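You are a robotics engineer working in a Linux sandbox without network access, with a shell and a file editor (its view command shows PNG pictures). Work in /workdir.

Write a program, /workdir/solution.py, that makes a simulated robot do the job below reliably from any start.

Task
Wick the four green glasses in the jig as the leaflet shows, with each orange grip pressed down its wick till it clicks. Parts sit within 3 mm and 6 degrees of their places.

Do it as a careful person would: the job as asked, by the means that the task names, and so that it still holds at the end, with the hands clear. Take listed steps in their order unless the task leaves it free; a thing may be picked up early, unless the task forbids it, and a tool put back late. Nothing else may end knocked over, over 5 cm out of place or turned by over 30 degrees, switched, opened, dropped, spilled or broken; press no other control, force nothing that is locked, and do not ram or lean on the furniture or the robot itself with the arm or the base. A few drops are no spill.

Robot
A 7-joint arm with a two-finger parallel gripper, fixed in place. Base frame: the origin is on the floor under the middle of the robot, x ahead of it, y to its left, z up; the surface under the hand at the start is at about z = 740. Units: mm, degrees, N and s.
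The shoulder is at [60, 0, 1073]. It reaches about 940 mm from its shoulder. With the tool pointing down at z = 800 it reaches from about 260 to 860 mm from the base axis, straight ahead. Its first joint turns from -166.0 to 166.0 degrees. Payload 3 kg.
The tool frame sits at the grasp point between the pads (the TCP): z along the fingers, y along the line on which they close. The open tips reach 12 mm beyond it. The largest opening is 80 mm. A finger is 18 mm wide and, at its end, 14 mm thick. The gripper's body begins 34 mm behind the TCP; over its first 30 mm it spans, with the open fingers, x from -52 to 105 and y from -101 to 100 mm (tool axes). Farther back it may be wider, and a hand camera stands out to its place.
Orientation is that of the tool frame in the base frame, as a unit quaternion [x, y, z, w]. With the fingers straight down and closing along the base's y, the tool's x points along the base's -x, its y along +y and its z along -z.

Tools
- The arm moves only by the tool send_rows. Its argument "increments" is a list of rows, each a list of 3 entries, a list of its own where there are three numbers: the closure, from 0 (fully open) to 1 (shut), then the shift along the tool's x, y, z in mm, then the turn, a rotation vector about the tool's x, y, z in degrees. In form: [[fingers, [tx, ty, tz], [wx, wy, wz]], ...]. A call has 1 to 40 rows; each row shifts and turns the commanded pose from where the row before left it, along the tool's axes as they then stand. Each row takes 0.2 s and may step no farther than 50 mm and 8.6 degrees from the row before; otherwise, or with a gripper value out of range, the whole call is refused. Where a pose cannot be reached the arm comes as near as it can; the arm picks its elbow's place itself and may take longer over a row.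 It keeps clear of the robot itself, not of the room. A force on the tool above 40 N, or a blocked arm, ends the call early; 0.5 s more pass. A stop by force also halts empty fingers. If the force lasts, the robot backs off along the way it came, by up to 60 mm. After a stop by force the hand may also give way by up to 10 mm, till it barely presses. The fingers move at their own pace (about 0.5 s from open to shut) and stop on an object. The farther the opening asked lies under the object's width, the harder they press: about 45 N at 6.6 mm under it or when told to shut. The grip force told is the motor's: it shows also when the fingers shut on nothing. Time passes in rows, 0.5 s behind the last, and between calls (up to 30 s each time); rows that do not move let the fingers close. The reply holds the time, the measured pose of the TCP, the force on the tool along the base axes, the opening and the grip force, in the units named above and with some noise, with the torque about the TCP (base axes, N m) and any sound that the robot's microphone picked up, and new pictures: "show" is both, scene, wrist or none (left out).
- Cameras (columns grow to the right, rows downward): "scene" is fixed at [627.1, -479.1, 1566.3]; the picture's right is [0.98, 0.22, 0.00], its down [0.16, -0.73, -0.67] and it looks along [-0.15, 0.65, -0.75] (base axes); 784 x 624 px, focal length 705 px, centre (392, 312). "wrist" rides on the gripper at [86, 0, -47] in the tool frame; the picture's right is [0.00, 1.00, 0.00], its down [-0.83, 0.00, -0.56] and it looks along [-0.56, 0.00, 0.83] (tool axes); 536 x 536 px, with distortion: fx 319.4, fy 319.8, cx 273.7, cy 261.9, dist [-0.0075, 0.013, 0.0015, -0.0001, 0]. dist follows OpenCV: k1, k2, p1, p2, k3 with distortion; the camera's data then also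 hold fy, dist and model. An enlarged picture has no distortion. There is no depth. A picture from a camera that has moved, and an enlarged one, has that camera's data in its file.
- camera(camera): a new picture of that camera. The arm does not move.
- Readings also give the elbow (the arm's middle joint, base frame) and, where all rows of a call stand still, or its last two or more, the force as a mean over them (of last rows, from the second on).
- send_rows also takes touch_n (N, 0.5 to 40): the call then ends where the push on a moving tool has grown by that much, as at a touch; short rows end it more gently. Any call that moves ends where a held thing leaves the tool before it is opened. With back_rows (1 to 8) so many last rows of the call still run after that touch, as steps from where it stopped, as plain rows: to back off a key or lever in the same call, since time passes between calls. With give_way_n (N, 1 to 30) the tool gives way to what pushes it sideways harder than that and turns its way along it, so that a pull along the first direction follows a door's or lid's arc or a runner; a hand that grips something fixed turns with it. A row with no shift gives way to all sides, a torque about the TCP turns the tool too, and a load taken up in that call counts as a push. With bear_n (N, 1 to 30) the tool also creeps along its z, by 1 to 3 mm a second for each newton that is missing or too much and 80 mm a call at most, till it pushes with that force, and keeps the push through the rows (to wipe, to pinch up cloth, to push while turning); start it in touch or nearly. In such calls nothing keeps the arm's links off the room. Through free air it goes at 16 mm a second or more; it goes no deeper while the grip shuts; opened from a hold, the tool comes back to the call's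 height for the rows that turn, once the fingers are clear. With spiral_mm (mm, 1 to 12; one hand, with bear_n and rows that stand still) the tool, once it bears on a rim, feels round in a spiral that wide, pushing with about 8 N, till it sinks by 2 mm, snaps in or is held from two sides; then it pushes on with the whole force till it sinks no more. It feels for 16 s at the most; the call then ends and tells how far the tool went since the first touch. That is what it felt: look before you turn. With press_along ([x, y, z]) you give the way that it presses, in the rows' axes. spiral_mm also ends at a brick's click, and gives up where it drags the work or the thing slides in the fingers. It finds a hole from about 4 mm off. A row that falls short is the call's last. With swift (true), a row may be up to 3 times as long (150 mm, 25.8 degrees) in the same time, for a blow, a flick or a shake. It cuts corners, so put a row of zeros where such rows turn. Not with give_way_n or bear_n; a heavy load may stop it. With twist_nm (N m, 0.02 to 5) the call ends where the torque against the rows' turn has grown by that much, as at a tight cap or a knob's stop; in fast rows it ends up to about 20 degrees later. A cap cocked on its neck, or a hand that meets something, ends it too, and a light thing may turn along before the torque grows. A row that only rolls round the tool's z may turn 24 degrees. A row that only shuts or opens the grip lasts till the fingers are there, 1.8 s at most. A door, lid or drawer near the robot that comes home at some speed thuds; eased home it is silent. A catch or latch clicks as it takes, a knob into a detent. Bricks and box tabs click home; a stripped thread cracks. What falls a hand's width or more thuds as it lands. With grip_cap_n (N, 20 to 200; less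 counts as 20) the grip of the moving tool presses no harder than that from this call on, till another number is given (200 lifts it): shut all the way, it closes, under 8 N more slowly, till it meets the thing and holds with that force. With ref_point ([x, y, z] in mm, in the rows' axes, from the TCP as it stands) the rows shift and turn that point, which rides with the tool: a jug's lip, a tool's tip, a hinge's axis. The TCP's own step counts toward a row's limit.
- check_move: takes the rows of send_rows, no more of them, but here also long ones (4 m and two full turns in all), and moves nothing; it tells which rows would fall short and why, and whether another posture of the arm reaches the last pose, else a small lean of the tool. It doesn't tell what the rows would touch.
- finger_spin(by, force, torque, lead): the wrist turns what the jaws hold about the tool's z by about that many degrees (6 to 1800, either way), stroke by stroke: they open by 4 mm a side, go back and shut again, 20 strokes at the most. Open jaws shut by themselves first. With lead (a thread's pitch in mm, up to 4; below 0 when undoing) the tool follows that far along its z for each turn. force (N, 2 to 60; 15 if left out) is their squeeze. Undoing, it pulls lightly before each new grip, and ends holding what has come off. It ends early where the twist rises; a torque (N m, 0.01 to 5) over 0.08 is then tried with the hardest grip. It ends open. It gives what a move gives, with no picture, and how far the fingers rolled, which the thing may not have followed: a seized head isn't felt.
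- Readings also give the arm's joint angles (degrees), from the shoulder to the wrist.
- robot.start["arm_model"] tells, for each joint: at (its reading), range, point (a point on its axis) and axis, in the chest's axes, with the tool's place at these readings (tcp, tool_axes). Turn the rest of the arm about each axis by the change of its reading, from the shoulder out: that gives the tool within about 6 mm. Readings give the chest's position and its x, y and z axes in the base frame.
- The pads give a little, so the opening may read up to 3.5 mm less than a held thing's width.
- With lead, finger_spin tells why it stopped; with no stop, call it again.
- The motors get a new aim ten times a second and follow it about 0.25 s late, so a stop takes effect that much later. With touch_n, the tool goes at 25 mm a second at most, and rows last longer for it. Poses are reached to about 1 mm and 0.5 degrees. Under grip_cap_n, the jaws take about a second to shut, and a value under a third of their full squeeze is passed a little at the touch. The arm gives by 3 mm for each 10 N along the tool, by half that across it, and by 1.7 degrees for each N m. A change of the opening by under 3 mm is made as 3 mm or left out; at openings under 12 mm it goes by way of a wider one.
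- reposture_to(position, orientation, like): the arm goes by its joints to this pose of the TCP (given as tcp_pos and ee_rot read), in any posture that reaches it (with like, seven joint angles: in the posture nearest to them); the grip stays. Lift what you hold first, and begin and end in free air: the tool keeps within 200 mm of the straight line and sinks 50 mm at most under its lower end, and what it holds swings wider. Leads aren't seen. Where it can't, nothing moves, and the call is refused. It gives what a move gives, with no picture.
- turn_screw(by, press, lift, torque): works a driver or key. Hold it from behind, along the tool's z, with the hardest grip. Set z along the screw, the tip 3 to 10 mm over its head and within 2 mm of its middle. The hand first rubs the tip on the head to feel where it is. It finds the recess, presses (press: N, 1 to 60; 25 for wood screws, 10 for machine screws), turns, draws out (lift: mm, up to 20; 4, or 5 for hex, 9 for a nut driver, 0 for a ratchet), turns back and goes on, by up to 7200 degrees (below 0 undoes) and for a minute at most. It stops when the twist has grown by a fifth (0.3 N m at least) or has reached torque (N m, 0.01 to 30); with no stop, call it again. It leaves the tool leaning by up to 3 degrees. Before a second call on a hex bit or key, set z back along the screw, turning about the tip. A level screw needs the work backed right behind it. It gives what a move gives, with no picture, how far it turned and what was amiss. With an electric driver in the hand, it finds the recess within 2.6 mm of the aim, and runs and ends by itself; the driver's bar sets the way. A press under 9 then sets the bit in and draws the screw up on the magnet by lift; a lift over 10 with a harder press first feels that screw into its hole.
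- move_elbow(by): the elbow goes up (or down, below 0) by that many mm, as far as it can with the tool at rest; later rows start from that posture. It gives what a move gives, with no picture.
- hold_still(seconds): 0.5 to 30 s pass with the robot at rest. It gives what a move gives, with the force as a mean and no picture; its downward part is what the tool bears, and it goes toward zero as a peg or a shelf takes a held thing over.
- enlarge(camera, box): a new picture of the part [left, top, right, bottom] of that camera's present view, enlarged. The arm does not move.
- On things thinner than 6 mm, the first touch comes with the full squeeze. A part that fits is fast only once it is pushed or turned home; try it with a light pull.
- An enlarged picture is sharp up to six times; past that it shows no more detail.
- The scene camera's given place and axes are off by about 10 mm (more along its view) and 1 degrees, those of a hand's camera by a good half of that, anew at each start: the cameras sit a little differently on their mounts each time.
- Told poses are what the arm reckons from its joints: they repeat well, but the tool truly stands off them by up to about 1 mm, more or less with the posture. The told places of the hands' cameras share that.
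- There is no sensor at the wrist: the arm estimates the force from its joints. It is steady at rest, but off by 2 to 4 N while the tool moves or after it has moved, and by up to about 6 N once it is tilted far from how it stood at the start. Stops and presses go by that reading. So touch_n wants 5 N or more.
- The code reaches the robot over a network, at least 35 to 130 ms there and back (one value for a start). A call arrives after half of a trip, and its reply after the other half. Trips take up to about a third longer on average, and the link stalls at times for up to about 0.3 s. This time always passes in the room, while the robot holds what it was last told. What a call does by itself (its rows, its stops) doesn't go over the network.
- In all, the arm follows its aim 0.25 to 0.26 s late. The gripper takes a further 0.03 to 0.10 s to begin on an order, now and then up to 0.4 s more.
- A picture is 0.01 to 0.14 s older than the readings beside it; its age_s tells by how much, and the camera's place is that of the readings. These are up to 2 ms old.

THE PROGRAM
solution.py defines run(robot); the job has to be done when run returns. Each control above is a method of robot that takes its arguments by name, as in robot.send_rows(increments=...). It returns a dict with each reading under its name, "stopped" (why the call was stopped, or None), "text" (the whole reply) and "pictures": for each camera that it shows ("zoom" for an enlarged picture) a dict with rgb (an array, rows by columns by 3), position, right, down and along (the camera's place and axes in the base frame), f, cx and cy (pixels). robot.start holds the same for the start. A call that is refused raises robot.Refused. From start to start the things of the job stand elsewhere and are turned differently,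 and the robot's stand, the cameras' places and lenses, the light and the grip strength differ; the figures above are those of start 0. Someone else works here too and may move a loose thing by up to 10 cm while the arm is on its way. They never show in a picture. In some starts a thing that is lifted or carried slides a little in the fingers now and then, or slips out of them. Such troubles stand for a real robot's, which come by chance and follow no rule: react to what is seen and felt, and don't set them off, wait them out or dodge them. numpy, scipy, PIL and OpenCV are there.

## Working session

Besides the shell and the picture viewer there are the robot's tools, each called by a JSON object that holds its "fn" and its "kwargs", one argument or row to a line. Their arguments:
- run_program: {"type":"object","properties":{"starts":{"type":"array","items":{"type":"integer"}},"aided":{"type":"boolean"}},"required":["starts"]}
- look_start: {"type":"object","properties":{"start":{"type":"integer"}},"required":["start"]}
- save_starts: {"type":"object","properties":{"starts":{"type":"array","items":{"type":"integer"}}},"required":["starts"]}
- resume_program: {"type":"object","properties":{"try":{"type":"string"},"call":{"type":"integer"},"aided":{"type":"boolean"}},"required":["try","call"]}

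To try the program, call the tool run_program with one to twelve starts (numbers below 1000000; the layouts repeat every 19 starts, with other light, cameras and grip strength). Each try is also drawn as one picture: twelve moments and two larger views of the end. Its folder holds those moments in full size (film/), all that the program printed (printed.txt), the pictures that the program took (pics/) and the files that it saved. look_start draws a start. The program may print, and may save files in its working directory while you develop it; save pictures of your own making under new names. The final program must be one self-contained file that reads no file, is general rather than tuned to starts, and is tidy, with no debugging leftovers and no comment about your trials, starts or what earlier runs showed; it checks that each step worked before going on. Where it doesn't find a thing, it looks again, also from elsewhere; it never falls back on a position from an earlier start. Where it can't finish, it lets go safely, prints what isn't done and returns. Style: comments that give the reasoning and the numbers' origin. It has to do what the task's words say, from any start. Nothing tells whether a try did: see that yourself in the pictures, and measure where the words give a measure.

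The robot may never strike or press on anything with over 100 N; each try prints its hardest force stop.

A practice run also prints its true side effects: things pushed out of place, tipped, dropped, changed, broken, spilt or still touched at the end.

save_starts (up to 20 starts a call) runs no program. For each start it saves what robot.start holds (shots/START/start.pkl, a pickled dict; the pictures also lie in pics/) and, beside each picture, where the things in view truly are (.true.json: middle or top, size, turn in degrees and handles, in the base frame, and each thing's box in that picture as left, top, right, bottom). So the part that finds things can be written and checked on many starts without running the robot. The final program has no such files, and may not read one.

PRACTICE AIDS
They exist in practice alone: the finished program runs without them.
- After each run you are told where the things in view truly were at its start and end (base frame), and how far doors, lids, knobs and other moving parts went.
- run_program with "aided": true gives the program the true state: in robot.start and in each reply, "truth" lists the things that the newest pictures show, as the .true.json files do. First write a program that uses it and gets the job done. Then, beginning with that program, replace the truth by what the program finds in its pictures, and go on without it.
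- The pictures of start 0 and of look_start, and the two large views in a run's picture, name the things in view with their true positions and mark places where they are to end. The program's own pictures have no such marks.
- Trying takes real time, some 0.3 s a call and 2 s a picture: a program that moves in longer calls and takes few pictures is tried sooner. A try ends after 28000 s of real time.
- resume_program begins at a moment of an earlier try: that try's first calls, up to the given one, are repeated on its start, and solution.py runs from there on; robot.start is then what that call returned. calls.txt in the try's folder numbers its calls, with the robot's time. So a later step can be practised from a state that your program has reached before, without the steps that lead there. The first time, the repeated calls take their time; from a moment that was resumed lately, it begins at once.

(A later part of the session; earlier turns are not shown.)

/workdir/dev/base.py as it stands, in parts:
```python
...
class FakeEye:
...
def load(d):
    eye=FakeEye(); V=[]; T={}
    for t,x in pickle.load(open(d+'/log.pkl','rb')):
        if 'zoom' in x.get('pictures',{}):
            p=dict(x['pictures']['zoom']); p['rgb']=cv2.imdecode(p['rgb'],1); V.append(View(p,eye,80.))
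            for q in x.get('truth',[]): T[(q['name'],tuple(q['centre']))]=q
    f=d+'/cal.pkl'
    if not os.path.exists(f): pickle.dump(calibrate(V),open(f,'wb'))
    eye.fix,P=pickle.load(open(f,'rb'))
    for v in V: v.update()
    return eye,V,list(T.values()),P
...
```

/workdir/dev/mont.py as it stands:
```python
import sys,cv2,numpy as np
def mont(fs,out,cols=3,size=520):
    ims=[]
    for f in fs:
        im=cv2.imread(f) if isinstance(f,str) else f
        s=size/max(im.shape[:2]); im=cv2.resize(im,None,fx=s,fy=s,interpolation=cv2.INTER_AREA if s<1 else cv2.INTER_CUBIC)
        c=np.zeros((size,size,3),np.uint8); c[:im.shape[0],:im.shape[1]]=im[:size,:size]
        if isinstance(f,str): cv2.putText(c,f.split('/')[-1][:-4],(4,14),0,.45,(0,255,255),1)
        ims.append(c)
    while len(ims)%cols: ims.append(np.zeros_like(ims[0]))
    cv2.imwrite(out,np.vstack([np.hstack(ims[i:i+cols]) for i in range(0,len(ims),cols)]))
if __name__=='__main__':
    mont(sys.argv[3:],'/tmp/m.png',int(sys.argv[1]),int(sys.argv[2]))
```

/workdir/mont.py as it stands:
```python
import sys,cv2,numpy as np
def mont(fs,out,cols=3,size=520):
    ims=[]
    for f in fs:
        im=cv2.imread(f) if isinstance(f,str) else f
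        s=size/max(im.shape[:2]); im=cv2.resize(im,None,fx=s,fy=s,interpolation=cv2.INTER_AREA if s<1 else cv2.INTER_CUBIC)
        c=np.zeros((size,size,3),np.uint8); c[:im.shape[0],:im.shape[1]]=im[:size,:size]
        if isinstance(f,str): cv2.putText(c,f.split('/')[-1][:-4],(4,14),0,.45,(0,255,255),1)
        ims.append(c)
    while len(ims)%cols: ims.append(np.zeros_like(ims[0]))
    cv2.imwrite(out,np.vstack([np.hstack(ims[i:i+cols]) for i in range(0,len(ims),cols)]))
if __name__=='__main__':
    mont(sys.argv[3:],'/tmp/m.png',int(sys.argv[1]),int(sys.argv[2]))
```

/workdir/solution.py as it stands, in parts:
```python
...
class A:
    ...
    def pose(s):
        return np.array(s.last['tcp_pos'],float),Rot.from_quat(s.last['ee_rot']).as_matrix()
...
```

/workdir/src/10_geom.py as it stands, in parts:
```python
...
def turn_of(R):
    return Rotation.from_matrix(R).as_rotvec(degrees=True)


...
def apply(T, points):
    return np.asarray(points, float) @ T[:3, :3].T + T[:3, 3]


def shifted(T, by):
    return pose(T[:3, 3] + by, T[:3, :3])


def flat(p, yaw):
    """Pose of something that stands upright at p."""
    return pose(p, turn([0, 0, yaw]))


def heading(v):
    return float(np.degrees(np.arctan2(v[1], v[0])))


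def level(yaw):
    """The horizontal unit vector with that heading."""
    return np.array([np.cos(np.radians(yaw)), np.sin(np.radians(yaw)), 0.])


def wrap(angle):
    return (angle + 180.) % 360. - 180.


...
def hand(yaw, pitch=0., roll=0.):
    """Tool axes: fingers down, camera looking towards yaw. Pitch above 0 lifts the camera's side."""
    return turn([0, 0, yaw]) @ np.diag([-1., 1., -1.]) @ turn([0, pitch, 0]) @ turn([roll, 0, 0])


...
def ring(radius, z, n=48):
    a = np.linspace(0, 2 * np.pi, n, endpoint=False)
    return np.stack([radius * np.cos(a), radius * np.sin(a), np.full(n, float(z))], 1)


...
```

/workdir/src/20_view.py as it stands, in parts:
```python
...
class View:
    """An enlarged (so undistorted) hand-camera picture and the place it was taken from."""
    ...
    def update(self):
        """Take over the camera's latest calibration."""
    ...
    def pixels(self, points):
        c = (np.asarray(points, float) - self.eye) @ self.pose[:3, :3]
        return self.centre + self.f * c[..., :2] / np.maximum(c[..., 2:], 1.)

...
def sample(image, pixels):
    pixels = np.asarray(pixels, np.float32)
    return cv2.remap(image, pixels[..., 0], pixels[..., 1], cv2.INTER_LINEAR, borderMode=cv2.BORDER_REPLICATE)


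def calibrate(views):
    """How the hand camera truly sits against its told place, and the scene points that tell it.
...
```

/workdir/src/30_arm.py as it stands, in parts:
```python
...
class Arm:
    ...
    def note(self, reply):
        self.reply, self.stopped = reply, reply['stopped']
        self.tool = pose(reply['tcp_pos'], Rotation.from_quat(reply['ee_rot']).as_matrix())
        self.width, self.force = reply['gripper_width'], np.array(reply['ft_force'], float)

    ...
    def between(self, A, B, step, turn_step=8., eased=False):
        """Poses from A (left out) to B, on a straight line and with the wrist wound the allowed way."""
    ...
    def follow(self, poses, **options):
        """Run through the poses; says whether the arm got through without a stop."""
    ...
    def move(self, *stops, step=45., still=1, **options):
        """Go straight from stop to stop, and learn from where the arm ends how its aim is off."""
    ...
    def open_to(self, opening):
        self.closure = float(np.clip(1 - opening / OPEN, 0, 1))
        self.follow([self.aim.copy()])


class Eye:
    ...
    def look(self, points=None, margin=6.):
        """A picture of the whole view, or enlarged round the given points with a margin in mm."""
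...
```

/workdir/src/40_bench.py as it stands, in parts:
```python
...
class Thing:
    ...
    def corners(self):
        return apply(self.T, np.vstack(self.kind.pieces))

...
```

```bash
cd /workdir; mkdir -p exp; cat > build.py <<'E'
"""python3 build.py [experiment.py]: joins src/*.py (and an experiment) into solution.py"""
import sys,glob
parts=[open(f).read().strip('\n') for f in sorted(glob.glob('/workdir/src/*.py'))]
if len(sys.argv)>1:
    parts+=[open('/workdir/exp/common.py').read()]+[open(f).read() for f in sys.argv[1:]]
open('/workdir/solution.py','w').write('\n\n\n'.join(parts)+'\n')
compile(open('/workdir/solution.py').read(),'solution.py','exec')
E
cat > exp/common.py <<'E'
import pickle,time
np.set_printoptions(precision=2,suppress=True,linewidth=170)
class Tap:
    """records what the robot replies"""
    def __init__(s,robot):
        s._r=robot; s.start=robot.start; s.Refused=robot.Refused; s.log=[]; s.truth=robot.start.get('truth',[])
    def __getattr__(s,name):
        f=getattr(s._r,name)
        def call(**k):
            r=f(**k)
            if r.get('truth'): s.truth=r['truth']
            q=dict(r); q['pictures']={c:dict(p,rgb=cv2.imencode('.png',p['rgb'])[1]) for c,p in (r.get('pictures') or {}).items()}
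            s.log.append((name,k,q)); return r
        return call
    def save(s,**more): pickle.dump(dict(log=s.log,**more),open('log.pkl','wb'))
def things(robot,name):
    return [t for t in robot.truth if name in t['name']]
def tell(tag,arm):
    r=arm.reply
    print(tag,'t',r['t'],'tcp',arm.tool[:3,3],'aim-tcp',arm.aim[:3,3]-arm.tool[:3,3],'F',arm.force,'w',arm.width,r['gripper_force'],r['stopped'],[l for l in r['text'].split('\n') if 'sound' in l.lower() or 'click' in l.lower() or 'heard' in l.lower()])
def quick_cal(arm,eye,J):
    yaw=heading(J[:3,1]); V=[]
    for u,v,z,dy,p in [(100,40,990,60,0),(90,20,930,30,-10),(0,40,960,0,10),(-90,20,930,-30,-10),(-100,40,990,-60,0),(-280,-30,1030,0,18),(-95,-30,1030,0,18),(95,-30,1030,0,18),(280,-30,1030,0,18)]:
        q=apply(J,[u,v,0]); q[2]=z
        arm.move(pose(q,hand(yaw+dy,p)),still=3); V.append(eye.look())
    eye.fix,P=calibrate(V)
    for v in V: v.update()
    return V,P
E
cat > exp/e1.py <<'E'
def run(robot):
    robot=Tap(robot); arm=Arm(robot); eye=Eye(robot,arm)
    T0=list(robot.truth)
    j=things(robot,'jig')[0]; J=flat(j['centre'][:2]+[752],j['yaw']); yaw=heading(J[:3,1])
    V,P=quick_cal(arm,eye,J)
    print('fix',eye.fix[:3,3],turn_of(eye.fix[:3,:3]))
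    def at(u,v,z,R): return pose([*apply(J,[u,v,0])[:2],z],R)
    def gaze(p,R,d):
        T=pose((0,0,0),R); C=T@eye.mount
        return pose(np.asarray(p)-C[:3,2]*d-C[:3,3],R)
    # pocket close-ups
    p=apply(J,[POCKETS[1],0,20])
    for dy,pi in ((0,0),(0,25),(60,0)):
        arm.move(gaze(p,hand(yaw+dy,pi),190),still=3); eye.look(p+ring(35,0))
    # glass close-ups
    g=min([t for t in T0 if 'glass' in t['name']],key=lambda t:apply(inv(J),t['centre'])[1]**2+apply(inv(J),t['centre'])[0]*0)
    p=np.array(g['centre']); arm.move(shifted(arm.aim,(0,0,60)))
    for dy,pi in ((0,0),(0,30),(0,-20)):
        arm.move(gaze(p,hand(yaw+dy,pi),230),still=3); eye.look(p+corners((-26,-26,-31),(26,26,31)))
    b=[t for t in T0 if 'bar' in t['name']]
    for t in b[:4]:
        p=np.array(t['centre']); print(t)
        for dy,pi in ((0,0),(180,0),(0,-20)):
            y=t['yaw']+90+dy; y=min([y,y+180],key=lambda a:abs(wrap(a-yaw))) if dy==0 else min([y+90,y+270],key=lambda a:abs(wrap(a-yaw)))
            G=gaze(p,hand(y,pi),200); G[2,3]=max(G[2,3],880)
            arm.move(G,still=3); eye.look(p+ring(36,0))
    robot.save(fix=eye.fix)
E
python3 build.py exp/e1.py
```

```text
(no output)
```

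{"fn": "run_program", "kwargs": {
  "starts": [13],
  "aided": true
}}

```text
start 13: the program ran to its end; ended at 94 s after 55 calls; force stops 0; side effects: none; picture: runs/008_start13/film.png
truly, at the start (base frame, mm): wicking jig middle [502.0, 301.0, 766.0], turned -45.0 degrees; candle glass middle [228.0, 380.0, 783.0], turned 129.0 degrees; candle glass middle [301.0, 549.0, 783.0], turned 126.0 degrees; candle glass middle [154.0, 423.0, 783.0], turned 10.0 degrees; candle glass middle [397.0, 565.0, 783.0], turned 121.0 degrees; waxed wick middle [622.0, 97.0, 805.0], turned -45.0 degrees; waxed wick middle [653.0, 66.0, 805.0], turned -45.0 degrees; waxed wick middle [684.0, 35.0, 805.0], turned -45.0 degrees; waxed wick middle [715.0, 4.0, 805.0], turned -45.0 degrees; centring bar middle [639.0, 281.0, 759.0], turned 106.0 degrees; centring bar middle [733.0, 278.0, 748.0], turned -43.0 degrees; centring bar middle [706.0, 139.0, 759.0], turned -111.0 degrees; centring bar middle [661.0, -9.0, 759.0], turned -53.0 degrees; wick grip middle [511.0, 437.0, 760.0], turned 62.0 degrees; wick grip middle [421.0, 215.0, 760.0], turned -148.0 degrees; wick grip middle [605.0, -40.0, 760.0], turned 127.0 degrees
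truly, at the end (base frame, mm): wicking jig middle [502.0, 301.0, 766.0], turned -45.0 degrees; candle glass middle [301.0, 549.0, 783.0], turned 126.0 degrees; candle glass middle [154.0, 423.0, 783.0], turned 10.0 degrees; candle glass middle [397.0, 565.0, 783.0], turned 121.0 degrees; waxed wick middle [622.0, 97.0, 805.0], turned -45.0 degrees; waxed wick middle [653.0, 66.0, 805.0], turned -45.0 degrees; waxed wick middle [684.0, 35.0, 805.0], turned -45.0 degrees; waxed wick middle [715.0, 4.0, 805.0], turned -45.0 degrees; centring bar middle [639.0, 281.0, 759.0], turned 106.0 degrees; centring bar middle [733.0, 278.0, 748.0], turned -43.0 degrees; centring bar middle [706.0, 139.0, 759.0], turned -111.0 degrees; centring bar middle [661.0, -9.0, 759.0], turned -53.0 degrees; wick grip middle [511.0, 437.0, 760.0], turned 62.0 degrees; wick grip middle [605.0, -40.0, 760.0], turned 127.0 degrees; wick stand middle [668.0, 50.0, 768.0], turned -45.0 degrees; wicking board middle [477.0, 276.0, 746.0], turned -45.0 degrees
fix [-2.38 -4.29 -4.45] [-0.39  0.28  0.  ]
{'name': 'centring bar', 'centre': [639.0, 281.0, 759.0], 'size': [72.0, 16.0, 14.0], 'yaw': 106.0, 'tilt': 0, 'foot_top_z': [752.0, 766.0]}
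{'name': 'centring bar', 'centre': [733.0, 278.0, 748.0], 'size': [72.0, 16.0, 14.0], 'yaw': -43.0, 'tilt': 90, 'foot_top_z': [740.0, 756.0]}
{'name': 'centring bar', 'centre': [706.0, 139.0, 759.0], 'size': [72.0, 16.0, 14.0], 'yaw': -111.0, 'tilt': 0, 'foot_top_z': [752.0, 766.0]}
{'name': 'centring bar', 'centre': [661.0, -9.0, 759.0], 'size': [72.0, 16.0, 14.0], 'yaw': -53.0, 'tilt': 0, 'foot_top_z': [752.0, 766.0]}
```

```bash
cd /workdir; ls runs/008_start13/pics/*.png | sed -n '1,40p' | xargs -n1 basename | tr '\n' ' '; python3 mont.py 6 300 $(ls runs/008_start13/pics/*zoom.png | tail -18)
```

```text
000_scene.png 000_wrist.png 002_zoom.png 005_zoom.png 007_zoom.png 010_zoom.png 012_zoom.png 015_zoom.png 017_zoom.png 020_zoom.png 022_zoom.png 025_zoom.png 027_zoom.png 030_zoom.png 033_zoom.png 036_zoom.png 038_zoom.png 041_zoom.png 043_zoom.png 046_zoom.png 048_zoom.png 051_zoom.png 053_zoom.png 056_zoom.png 058_zoom.png 061_zoom.png 063_zoom.png 066_zoom.png 068_zoom.png 
```

View /tmp/m.png

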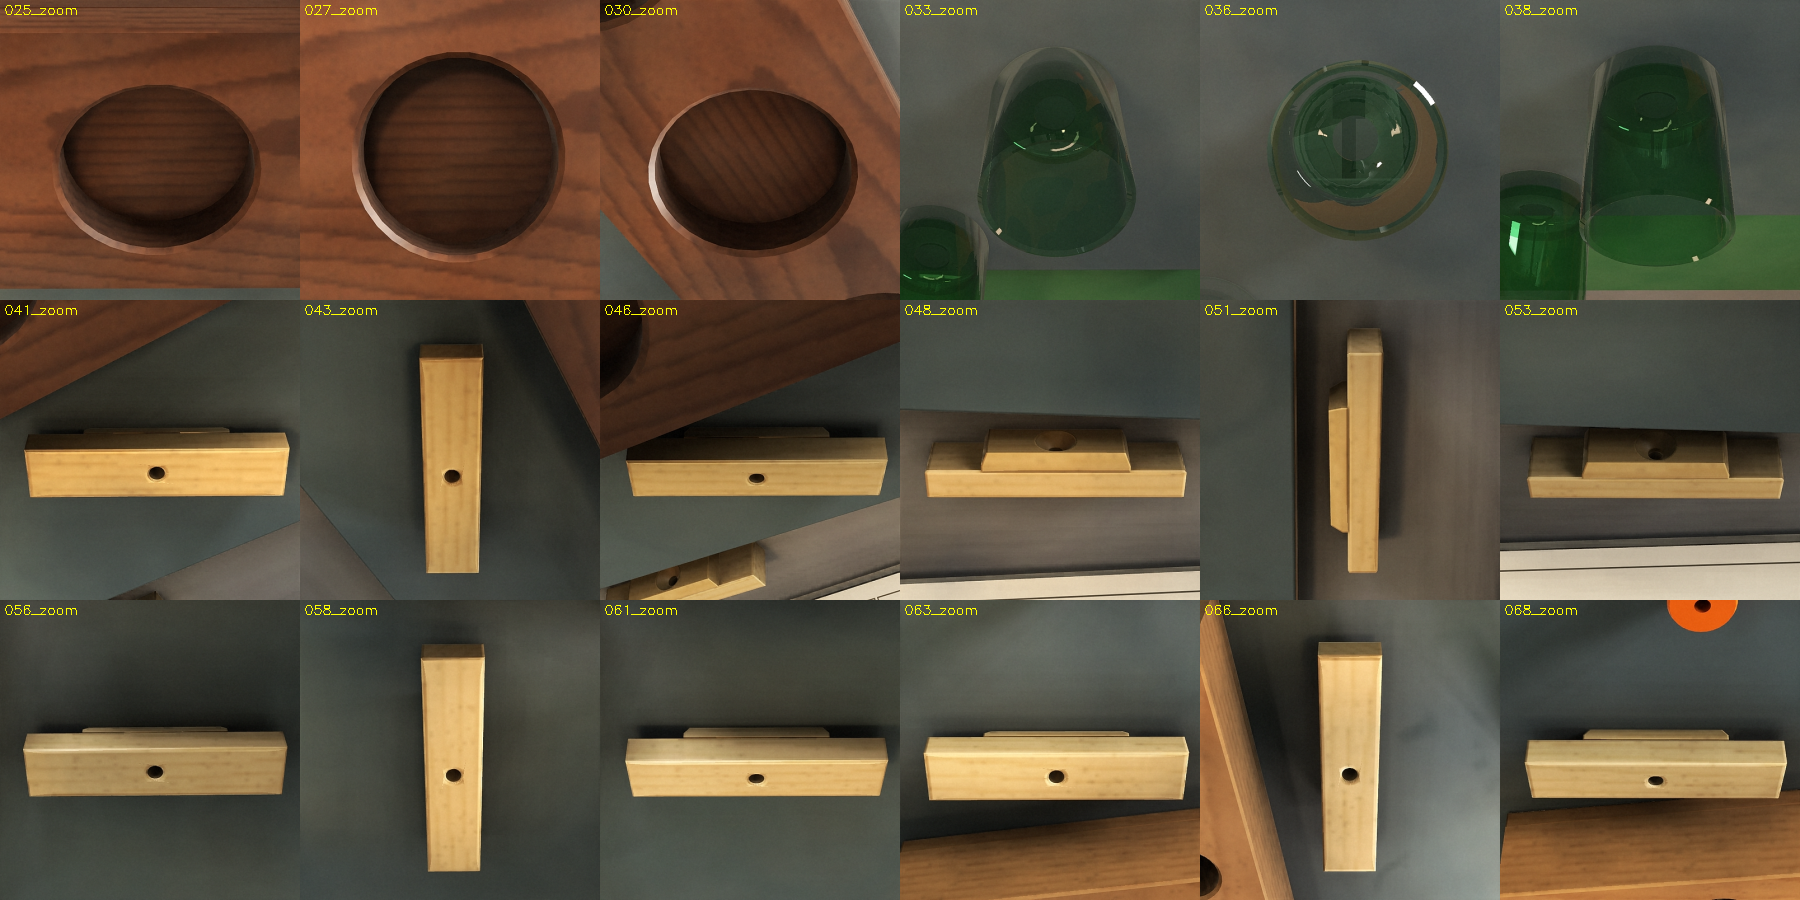

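```bash
cd /workdir; cat > dev/log.py <<'E'
exec(open('/workdir/dev/base.py').read())
def loadrun(d):
    D=pickle.load(open(d+'/log.pkl','rb')); eye=FakeEye(); eye.fix=D.get('fix',np.eye(4)); V=[]; w=80.
    if 'grey' in D: eye.grey=D['grey']
    for name,k,x in D['log']:
        w=x.get('gripper_width',w)
        if 'zoom' in x.get('pictures',{}):
            p=dict(x['pictures']['zoom']); p['rgb']=cv2.imdecode(p['rgb'],1); v=View(p,eye,w); v.truth=x.get('truth'); V.append(v)
    return eye,V,D
def plane(v,origin,a,b,ra,rb,s=8,grid=5):
    """picture rectified onto a plane, with a mm grid"""
    A,B=np.meshgrid(np.arange(ra[0],ra[1],1/s),np.arange(rb[1],rb[0],-1/s))
    im=sample(v.rgb[:,:,::-1].copy(),v.pixels(origin+A[...,None]*a+B[...,None]*b))
    im=np.clip(255*(im/255.)**.7,0,255).astype(np.uint8)
    o=im.copy()
    for x in range(int(np.ceil(ra[0]/grid)*grid),int(ra[1]),grid):
        X=int((x-ra[0])*s); cv2.line(o,(X,0),(X,o.shape[0]),(255,255,0),1); cv2.putText(im,str(x),(X+1,10),0,.35,(0,255,255))
    for y in range(int(np.ceil(rb[0]/grid)*grid),int(rb[1]),grid):
        Y=int((rb[1]-y)*s); cv2.line(o,(0,Y),(o.shape[1],Y),(255,255,0),1); cv2.putText(im,str(y),(0,Y-1),0,.35,(0,255,255))
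    return cv2.addWeighted(im,.75,o,.25,0)
E
cat > /tmp/a.py <<'E'
exec(open('/workdir/dev/log.py').read())
eye,V,D=loadrun('runs/008_start13'); V=V[9:]
# lying bar: top plane z=756
a=level(-43); b=level(47)
o=np.array([733,278,756.])
im1=plane(V[10],o,a,b,(-42,42),(-12,12),12); im2=plane(V[9],o,a,b,(-42,42),(-12,12),12)
im3=plane(V[11],o-b*7-UP*8,a,UP,(-42,42),(-12,12),12)
cv2.imwrite('/tmp/m.png',np.vstack([im1,im2,im3]))
E
python3 /tmp/a.py
```

```text
(no output)
```

View /tmp/m.png

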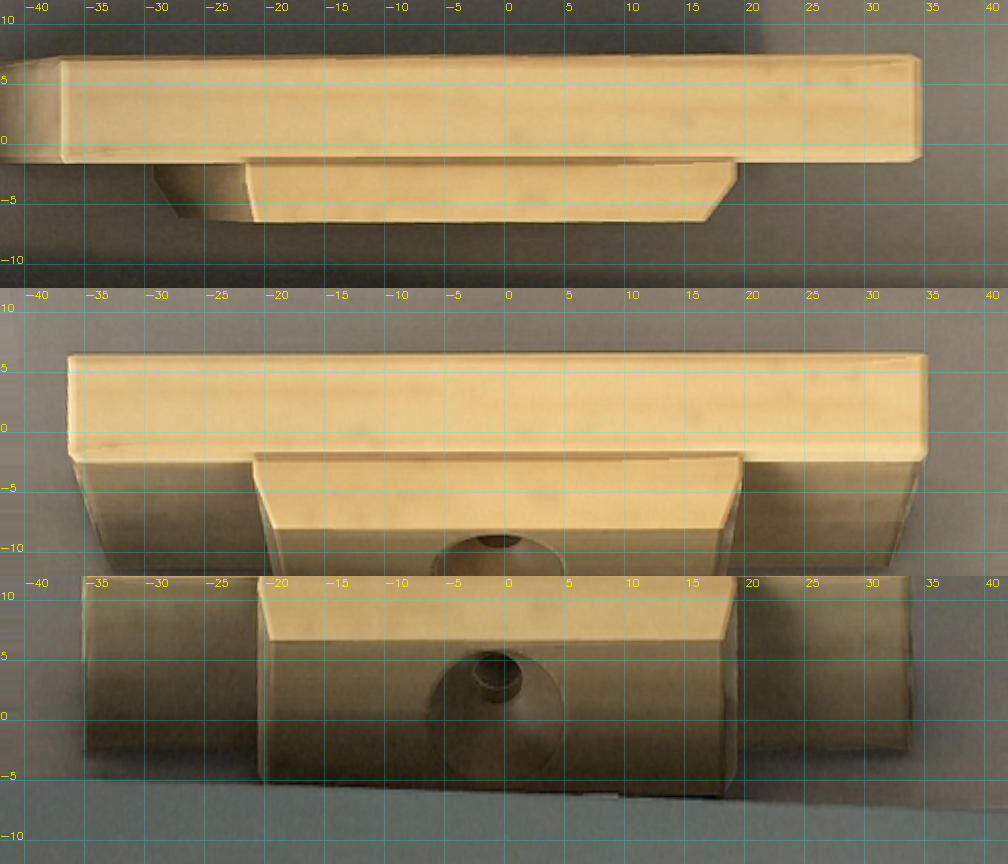

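```bash
cd /workdir; cat > /tmp/a.py <<'E'
exec(open('/workdir/dev/log.py').read())
eye,V,D=loadrun('runs/008_start13'); V=V[9:]
o=np.array([301,549,752.]); a=level(-45); b=level(45)
ims=[plane(V[4],o+UP*62,a,b,(-35,35),(-35,35),7),plane(V[5],o+UP*0,a,b,(-35,35),(-35,35),7),plane(V[5],o+UP*62,a,b,(-35,35),(-35,35),7)]
J=flat([502,301,752],-45); p=apply(J,[-41,0,0])
im2=[plane(V[1],p+UP*28,a,b,(-35,35),(-35,35),7),plane(V[0],p+UP*28,a,b,(-35,35),(-35,35),7),plane(V[0],p+UP*8,a,b,(-35,35),(-35,35),7)]
cv2.imwrite('/tmp/m.png',np.vstack([np.hstack(ims),np.hstack(im2)]))
print(V[0].eye-p,V[1].eye-p,V[5].eye-o)
E
python3 /tmp/a.py
cat > exp/e2.py <<'E'
def run(robot):
    robot=Tap(robot); arm=Arm(robot); eye=Eye(robot,arm)
    T0=list(robot.truth)
    j=things(robot,'jig')[0]; J=flat(j['centre'][:2]+[752],j['yaw']); yaw=heading(J[:3,1])
    V,P=quick_cal(arm,eye,J)
    def gaze(p,R,d):
        T=pose((0,0,0),R); C=T@eye.mount
        return pose(np.asarray(p)-C[:3,2]*d-C[:3,3],R)
    g=[t for t in T0 if 'grip' in t['name']]
    for t in g:
        p=np.array(t['centre']); print(t)
        for dy,pi in (((0,0),(70,-15),(-70,-15),(90,0),(-90,0)) if t['tilt'] else ((0,0),)):
            G=gaze(p,hand(yaw+dy,pi),190)
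            arm.move(shifted(arm.aim,(0,0,30)),shifted(G,(0,0,30)),G,still=3); eye.look(p+ring(10,0)); print(arm.tool[:3,3])
    t=[t for t in T0 if 'wick' in t['name'] and 'waxed' in t['name']][1]; p=np.array(t['centre']); print(t)
    arm.move(shifted(arm.aim,(0,0,80)))
    for dy,pi,dz,d in ((0,0,40,130),(0,-20,40,130),(0,34,-45,250),(60,34,-45,250)):
        G=gaze(p+UP*dz,hand(yaw+dy,pi),d); G[2,3]=max(G[2,3],875)
        arm.move(G,still=3); eye.look(p+UP*dz+ring(10,0)); print(arm.tool[:3,3])
    robot.save(fix=eye.fix)
E
python3 build.py exp/e2.py
```

```text
[-74.31 -76.24 176.78] [-20.74 -22.87 207.59] [-131.66 -133.4   164.14]
```

View /tmp/m.png

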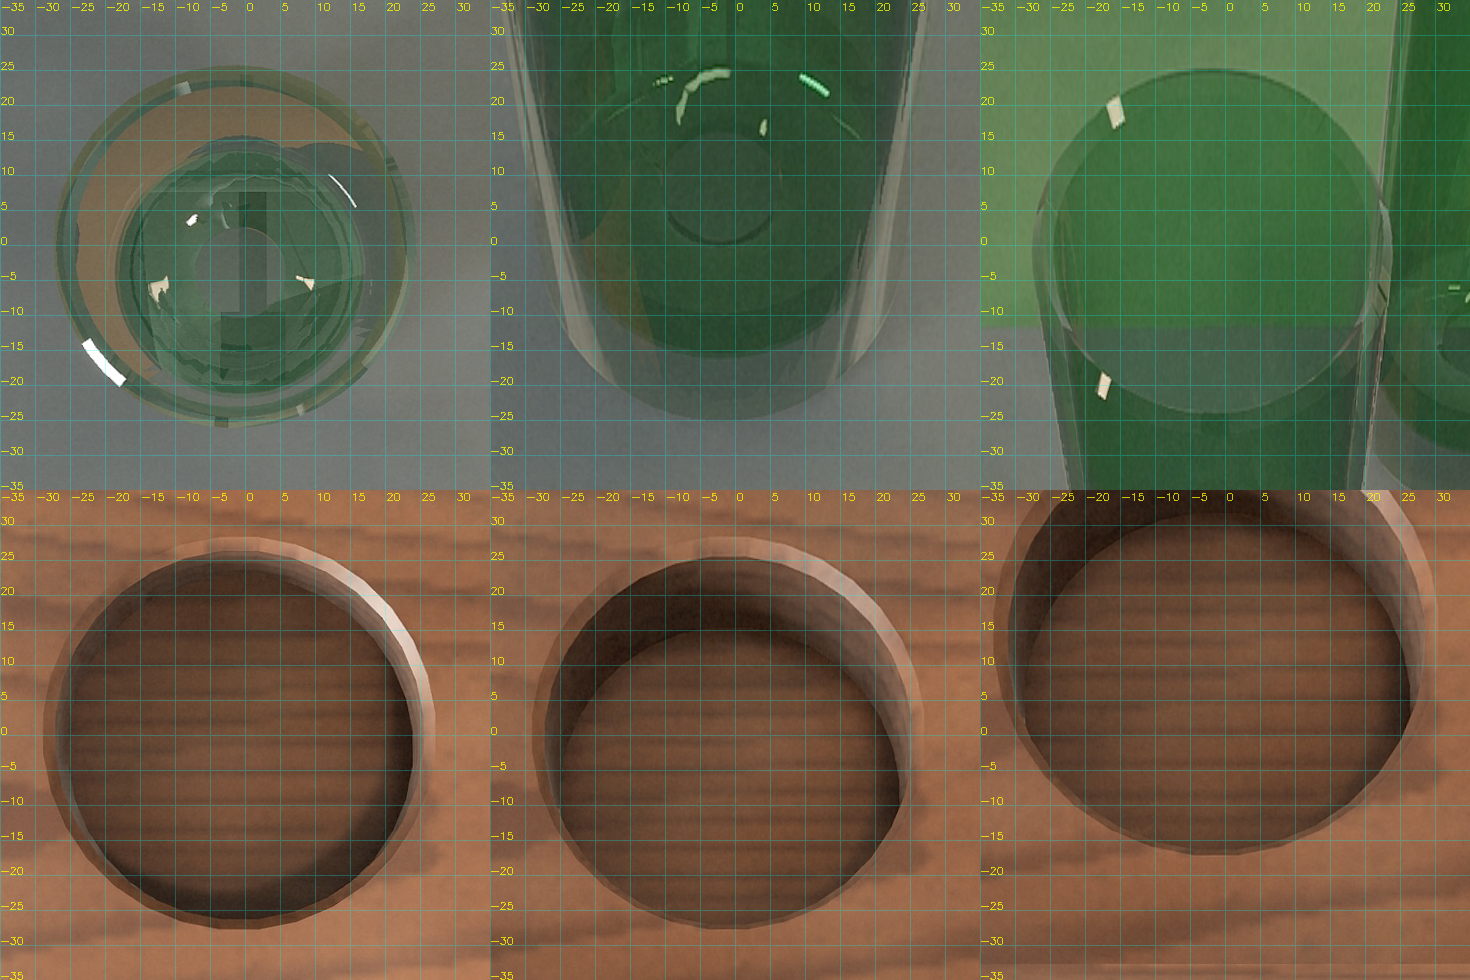

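{"fn": "run_program", "kwargs": {
  "starts": [1],
  "aided": true
}}

```text
start 1: the program ran to its end; ended at 76 s after 41 calls; force stops 0; side effects: none; picture: runs/009_start1/film.png
truly, at the start (base frame, mm): wicking jig middle [431.0, 301.0, 766.0], turned -45.0 degrees; candle glass middle [71.0, 443.0, 783.0], turned -71.0 degrees; candle glass middle [204.0, 513.0, 783.0], turned 85.0 degrees; candle glass middle [242.0, 611.0, 783.0], turned -91.0 degrees; candle glass middle [129.0, 363.0, 783.0], turned -22.0 degrees; waxed wick middle [551.0, 97.0, 805.0], turned -45.0 degrees; waxed wick middle [582.0, 66.0, 805.0], turned -45.0 degrees; waxed wick middle [613.0, 35.0, 805.0], turned -45.0 degrees; waxed wick middle [644.0, 4.0, 805.0], turned -45.0 degrees; centring bar middle [566.0, 316.0, 759.0], turned 112.0 degrees; centring bar middle [616.0, 128.0, 759.0], turned -171.0 degrees; centring bar middle [690.0, 106.0, 759.0], turned 45.0 degrees; centring bar middle [724.0, 72.0, 759.0], turned 45.0 degrees; wick grip middle [284.0, 275.0, 760.0], turned -91.0 degrees; wick grip middle [315.0, 242.0, 760.0], turned 92.0 degrees; wick grip middle [721.0, 211.0, 747.0], turned 133.0 degrees
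truly, at the end (base frame, mm): wicking jig middle [431.0, 301.0, 766.0], turned -45.0 degrees; candle glass middle [71.0, 443.0, 783.0], turned -71.0 degrees; candle glass middle [204.0, 513.0, 783.0], turned 85.0 degrees; candle glass middle [242.0, 611.0, 783.0], turned -91.0 degrees; candle glass middle [129.0, 363.0, 783.0], turned -22.0 degrees; waxed wick middle [551.0, 97.0, 805.0], turned -45.0 degrees; waxed wick middle [582.0, 66.0, 805.0], turned -45.0 degrees; waxed wick middle [613.0, 35.0, 805.0], turned -45.0 degrees; waxed wick middle [644.0, 4.0, 805.0], turned -45.0 degrees; centring bar middle [566.0, 316.0, 759.0], turned 112.0 degrees; centring bar middle [616.0, 128.0, 759.0], turned -171.0 degrees; centring bar middle [690.0, 106.0, 759.0], turned 45.0 degrees; centring bar middle [724.0, 72.0, 759.0], turned 45.0 degrees; wick grip middle [284.0, 275.0, 760.0], turned -91.0 degrees; wick grip middle [315.0, 242.0, 760.0], turned 92.0 degrees; wick grip middle [721.0, 211.0, 747.0], turned 133.0 degrees
{'name': 'wick grip', 'centre': [284.0, 275.0, 760.0], 'size': [15.0, 15.0, 16.0], 'yaw': -91.0, 'tilt': 0, 'foot_top_z': [752.0, 768.0]}
[264.69 255.51 866.3 ]
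{'name': 'wick grip', 'centre': [315.0, 242.0, 760.0], 'size': [15.0, 15.0, 16.0], 'yaw': 92.0, 'tilt': 0, 'foot_top_z': [752.0, 768.0]}
[296.26 222.85 866.05]
{'name': 'wick grip', 'centre': [721.0, 211.0, 747.0], 'size': [15.0, 15.0, 16.0], 'yaw': 133.0, 'tilt': 90, 'foot_top_z': [737.0, 758.0]}
[701.72 193.42 853.39]
[744.16 163.39 842.73]
[672.83 234.52 842.82]
[740.34 192.07 853.46]
[702.5  230.53 853.42]
{'name': 'waxed wick', 'centre': [582.0, 66.0, 805.0], 'size': [15.0, 15.0, 95.0], 'yaw': -45.0, 'tilt': 0, 'foot_top_z': [758.0, 853.0]}
[586.35  71.39 901.82]
[572.46  57.85 900.52]
[607.87  93.22 923.3 ]
[572.   102.68 922.61]
```

```bash
cd /workdir; python3 mont.py 6 300 $(ls runs/009_start1/pics/*zoom.png | tail -11)
```

```text
(no output)
```

View /tmp/m.png

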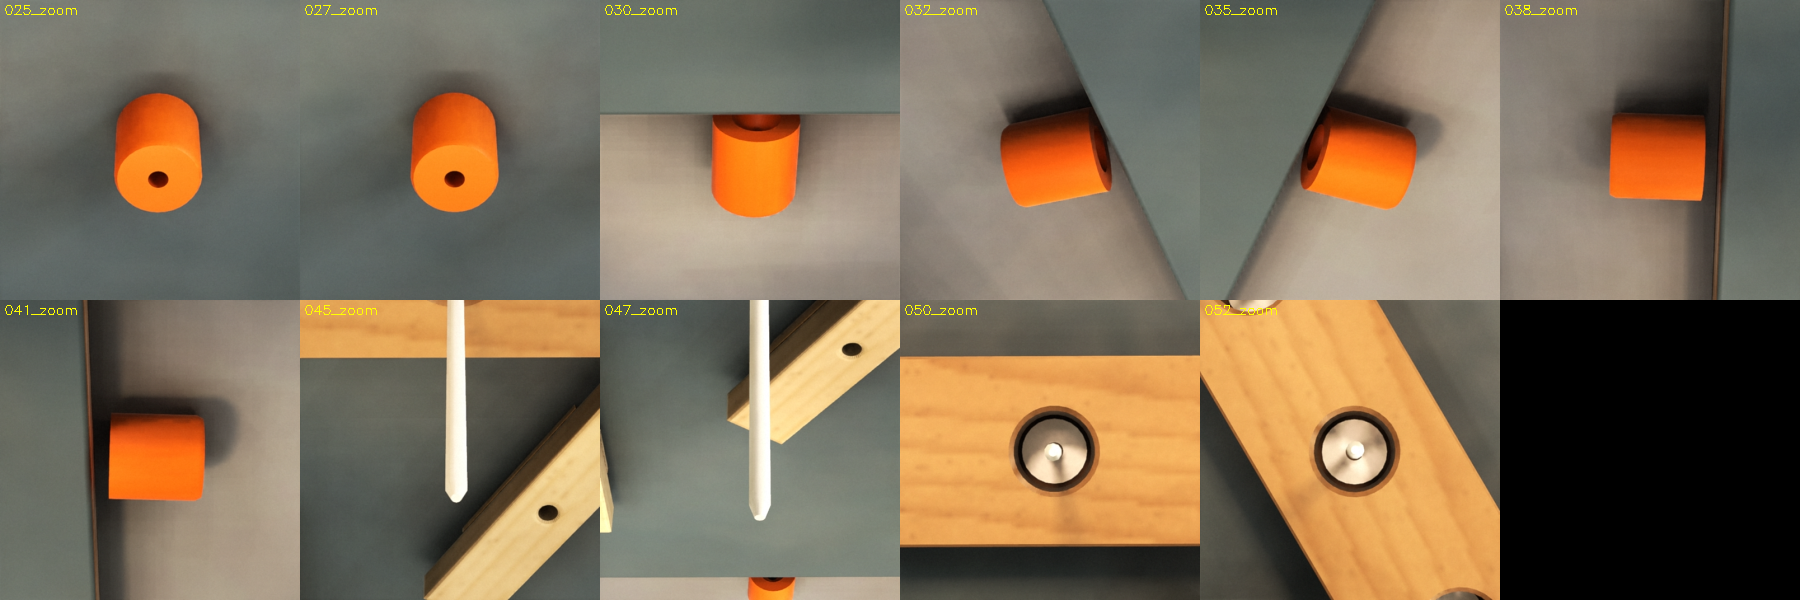

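```bash
cd /workdir; cat > exp/e3.py <<'E'
def run(robot):
    robot=Tap(robot); arm=Arm(robot); eye=Eye(robot,arm)
    T0=list(robot.truth)
    j=things(robot,'jig')[0]; J=flat(j['centre'][:2]+[752],j['yaw']); yaw=heading(J[:3,1])
    V,P=quick_cal(arm,eye,J)
    def at(p,z,y): return pose([p[0],p[1],z],hand(y))
    def hop(T,z=930): arm.move(pose([*arm.aim[:2,3],z],arm.aim[:3,:3]),pose([*T[:2,3],z],T[:3,:3]),T,still=2)
    def shot(tag,name):
        eye.look(); print('   truth',[(t['centre'],t['yaw'],t['tilt'],t['foot_top_z']) for t in things(robot,name) if np.linalg.norm(np.array(t['centre'][:2])-arm.tool[:2,3])<60])
    def down(z,n):
        G=arm.aim.copy(); G[2,3]=z
        ok=arm.follow(arm.between(arm.aim,G,5),touch_n=n); tell('down',arm); return ok
    pk=apply(J,[POCKETS[0],0,0])
    g=min([t for t in T0 if 'glass' in t['name']],key=lambda t:apply(inv(J),t['centre'])[0]**2+apply(inv(J),t['centre'])[1]**2*3)
    hop(at(g['centre'],850,yaw)); arm.move(at(g['centre'],800,yaw)); arm.open_to(0); tell('glass',arm); shot('','glass')
    hop(at(pk,845,yaw+90),880); shot('','glass'); down(805,8); print(arm.reply['text']); 
    arm.follow([arm.aim.copy()]*3); tell('still',arm)
    arm.open_to(70); tell('open',arm); shot('','glass')
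    t=[t for t in T0 if 'waxed' in t['name']][0]
    hop(at(t['centre'],880,yaw),900); arm.open_to(25); arm.move(at(t['centre'],840,yaw)); shot('','waxed'); arm.open_to(0); tell('wick',arm); shot('','waxed')
    hop(at(pk,880,yaw),930); shot('','waxed'); down(845,6); shot('','waxed'); arm.open_to(20); tell('open',arm); shot('','waxed')
    arm.move(shifted(arm.aim,(0,0,50))); shot('','waxed')
    t=[t for t in T0 if 'bar' in t['name']][1]; print(t)
    y=min([t['yaw'],t['yaw']+180],key=lambda a:abs(wrap(a-yaw)))
    hop(at(t['centre'],800,y),900); arm.open_to(35); arm.move(at(t['centre'],770,y)); shot('','bar'); arm.open_to(0); tell('bar',arm); shot('','bar')
    hop(at(pk,900,yaw),910); shot('','bar'); down(830,8); shot('','bar'); arm.open_to(30); tell('open',arm); shot('','bar')
    arm.move(shifted(arm.aim,(0,0,50))); shot('','bar'); shot('','waxed')
    t=[t for t in T0 if 'grip' in t['name']][0]; print(t)
    hop(at(t['centre'],800,yaw),900); arm.open_to(30); arm.move(at(t['centre'],767,yaw)); shot('','grip'); arm.open_to(0); tell('grip',arm); shot('','grip')
    hop(at(pk,900,yaw),910); shot('','grip')
    for n in (5,10,15,20,30):
        down(835,n); print(arm.reply['text'][-300:]); shot('','grip')
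    arm.open_to(30); tell('open',arm)
    arm.move(shifted(arm.aim,(0,0,50))); shot('','grip')
    robot.save(fix=eye.fix)
E
python3 build.py exp/e3.py
```

```text
(no output)
```

{"fn": "run_program", "kwargs": {
  "starts": [12],
  "aided": true
}}

```text
start 12: the program ran to its end; ended at 99 s after 78 calls; force stops 0; side effects: none; picture: runs/010_start12/film.png
truly, at the start (base frame, mm): wicking jig middle [502.0, 231.0, 766.0], turned -45.0 degrees; candle glass middle [251.0, 380.0, 783.0], turned 26.0 degrees; candle glass middle [483.0, 387.0, 783.0], turned 9.0 degrees; candle glass middle [293.0, 526.0, 783.0], turned -133.0 degrees; candle glass middle [192.0, 305.0, 783.0], turned 178.0 degrees; waxed wick middle [622.0, 26.0, 805.0], turned -45.0 degrees; waxed wick middle [653.0, -5.0, 805.0], turned -45.0 degrees; waxed wick middle [684.0, -36.0, 805.0], turned -45.0 degrees; waxed wick middle [715.0, -67.0, 805.0], turned -45.0 degrees; centring bar middle [675.0, 72.0, 759.0], turned 41.0 degrees; centring bar middle [651.0, 221.0, 759.0], turned 126.0 degrees; centring bar middle [585.0, -26.0, 759.0], turned 159.0 degrees; centring bar middle [530.0, 64.0, 759.0], turned 163.0 degrees; wick grip middle [331.0, 188.0, 760.0], turned -57.0 degrees; wick grip middle [403.0, 83.0, 760.0], turned 78.0 degrees; wick grip middle [484.0, -4.0, 760.0], turned -21.0 degrees
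truly, at the end (base frame, mm): wicking jig middle [502.0, 231.0, 766.0], turned -45.0 degrees; candle glass middle [251.0, 380.0, 783.0], turned 26.0 degrees; candle glass middle [415.0, 318.0, 797.0], turned 99.0 degrees; candle glass middle [293.0, 526.0, 783.0], turned -133.0 degrees; candle glass middle [192.0, 305.0, 783.0], turned 178.0 degrees; waxed wick middle [416.0, 318.0, 820.0], turned -69.0 degrees; waxed wick middle [653.0, -5.0, 805.0], turned -45.0 degrees; waxed wick middle [684.0, -36.0, 805.0], turned -45.0 degrees; waxed wick middle [715.0, -67.0, 805.0], turned -45.0 degrees; centring bar middle [675.0, 72.0, 759.0], turned 41.0 degrees; centring bar middle [415.0, 318.0, 830.0], turned 46.0 degrees; centring bar middle [585.0, -26.0, 759.0], turned 159.0 degrees; centring bar middle [530.0, 64.0, 759.0], turned 163.0 degrees; wick grip middle [416.0, 318.0, 845.0], turned -59.0 degrees; wick grip middle [403.0, 83.0, 760.0], turned 78.0 degrees; wick grip middle [484.0, -4.0, 760.0], turned -21.0 degrees
[-3.4 -0.1  0.6] w 14.3 24.1 stopped in row 2: the force on the tool changed by as much as was asked; the commanded pose now lies on the row's line, as far along as the tool got []
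 allow a turn about the tool's z of: [120.0, -250.0]
chest position: [0.2, 0.0, 1072.9]
chest axes: [[1.0, 0.0, 0.0], [0.0, 1.0, 0.0], [0.0, 0.0, 1.0]]
stopped in row 2: the force on the tool changed by as much as was asked; the commanded pose now lies on the row's line, as far along as the tool got
   truth [([416.0, 318.0, 845.0], -58.0, 0, [837.0, 853.0])]
down t 93.7 tcp [415.7 318.6 851.2] aim-tcp [0. 0. 0.] F [-3.2 -0.3  1.2] w 14.3 24.3 stopped in row 3: the force on the tool changed by as much as was asked; the commanded pose now lies on the row's line, as far along as the tool got []
 allow a turn about the tool's z of: [120.0, -250.0]
chest position: [0.1, 0.0, 1072.9]
chest axes: [[1.0, 0.0, 0.0], [0.0, 1.0, 0.0], [0.0, 0.0, 1.0]]
stopped in row 3: the force on the tool changed by as much as was asked; the commanded pose now lies on the row's line, as far along as the tool got
   truth [([415.0, 319.0, 847.0], -59.0, 1, [838.0, 855.0])]
down t 95.2 tcp [415.6 318.6 849.7] aim-tcp [0. 0. 0.] F [-2.3  0.3  0.8] w 14.3 24.1 stopped in row 4: the force on the tool changed by as much as was asked; the commanded pose now lies on the row's line, as far along as the tool got []
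a turn about the tool's z of: [120.0, -250.0]
chest position: [0.3, 0.0, 1072.9]
chest axes: [[1.0, 0.0, -0.0001], [0.0, 1.0, 0.0], [0.0001, 0.0, 1.0]]
stopped in row 4: the force on the tool changed by as much as was asked; the commanded pose now lies on the row's line, as far along as the tool got
   truth [([415.0, 319.0, 845.0], -59.0, 0, [837.0, 853.0])]
down t 96.6 tcp [416.2 318.5 849.4] aim-tcp [0. 0. 0.] F [-3.9 -0.4  3.3] w 14.3 24.6 stopped in row 3: the force on the tool changed by as much as was asked; the commanded pose now lies on the row's line, as far along as the tool got []
 turn about the tool's z of: [120.0, -250.0]
chest position: [0.2, -0.1, 1072.9]
chest axes: [[1.0, 0.0, 0.0], [0.0, 1.0, 0.0001], [0.0, -0.0001, 1.0]]
stopped in row 3: the force on the tool changed by as much as was asked; the commanded pose now lies on the row's line, as far along as the tool got
   truth [([416.0, 319.0, 845.0], -59.0, 0, [837.0, 853.0])]
open t 97.9 tcp [416.1 318.4 849.3] aim-tcp [0.1 0.1 0.1] F [-2.5  0.6 -1.5] w 30.2 0.0 None []
   truth [([416.0, 318.0, 845.0], -59.0, 0, [837.0, 853.0])]
```

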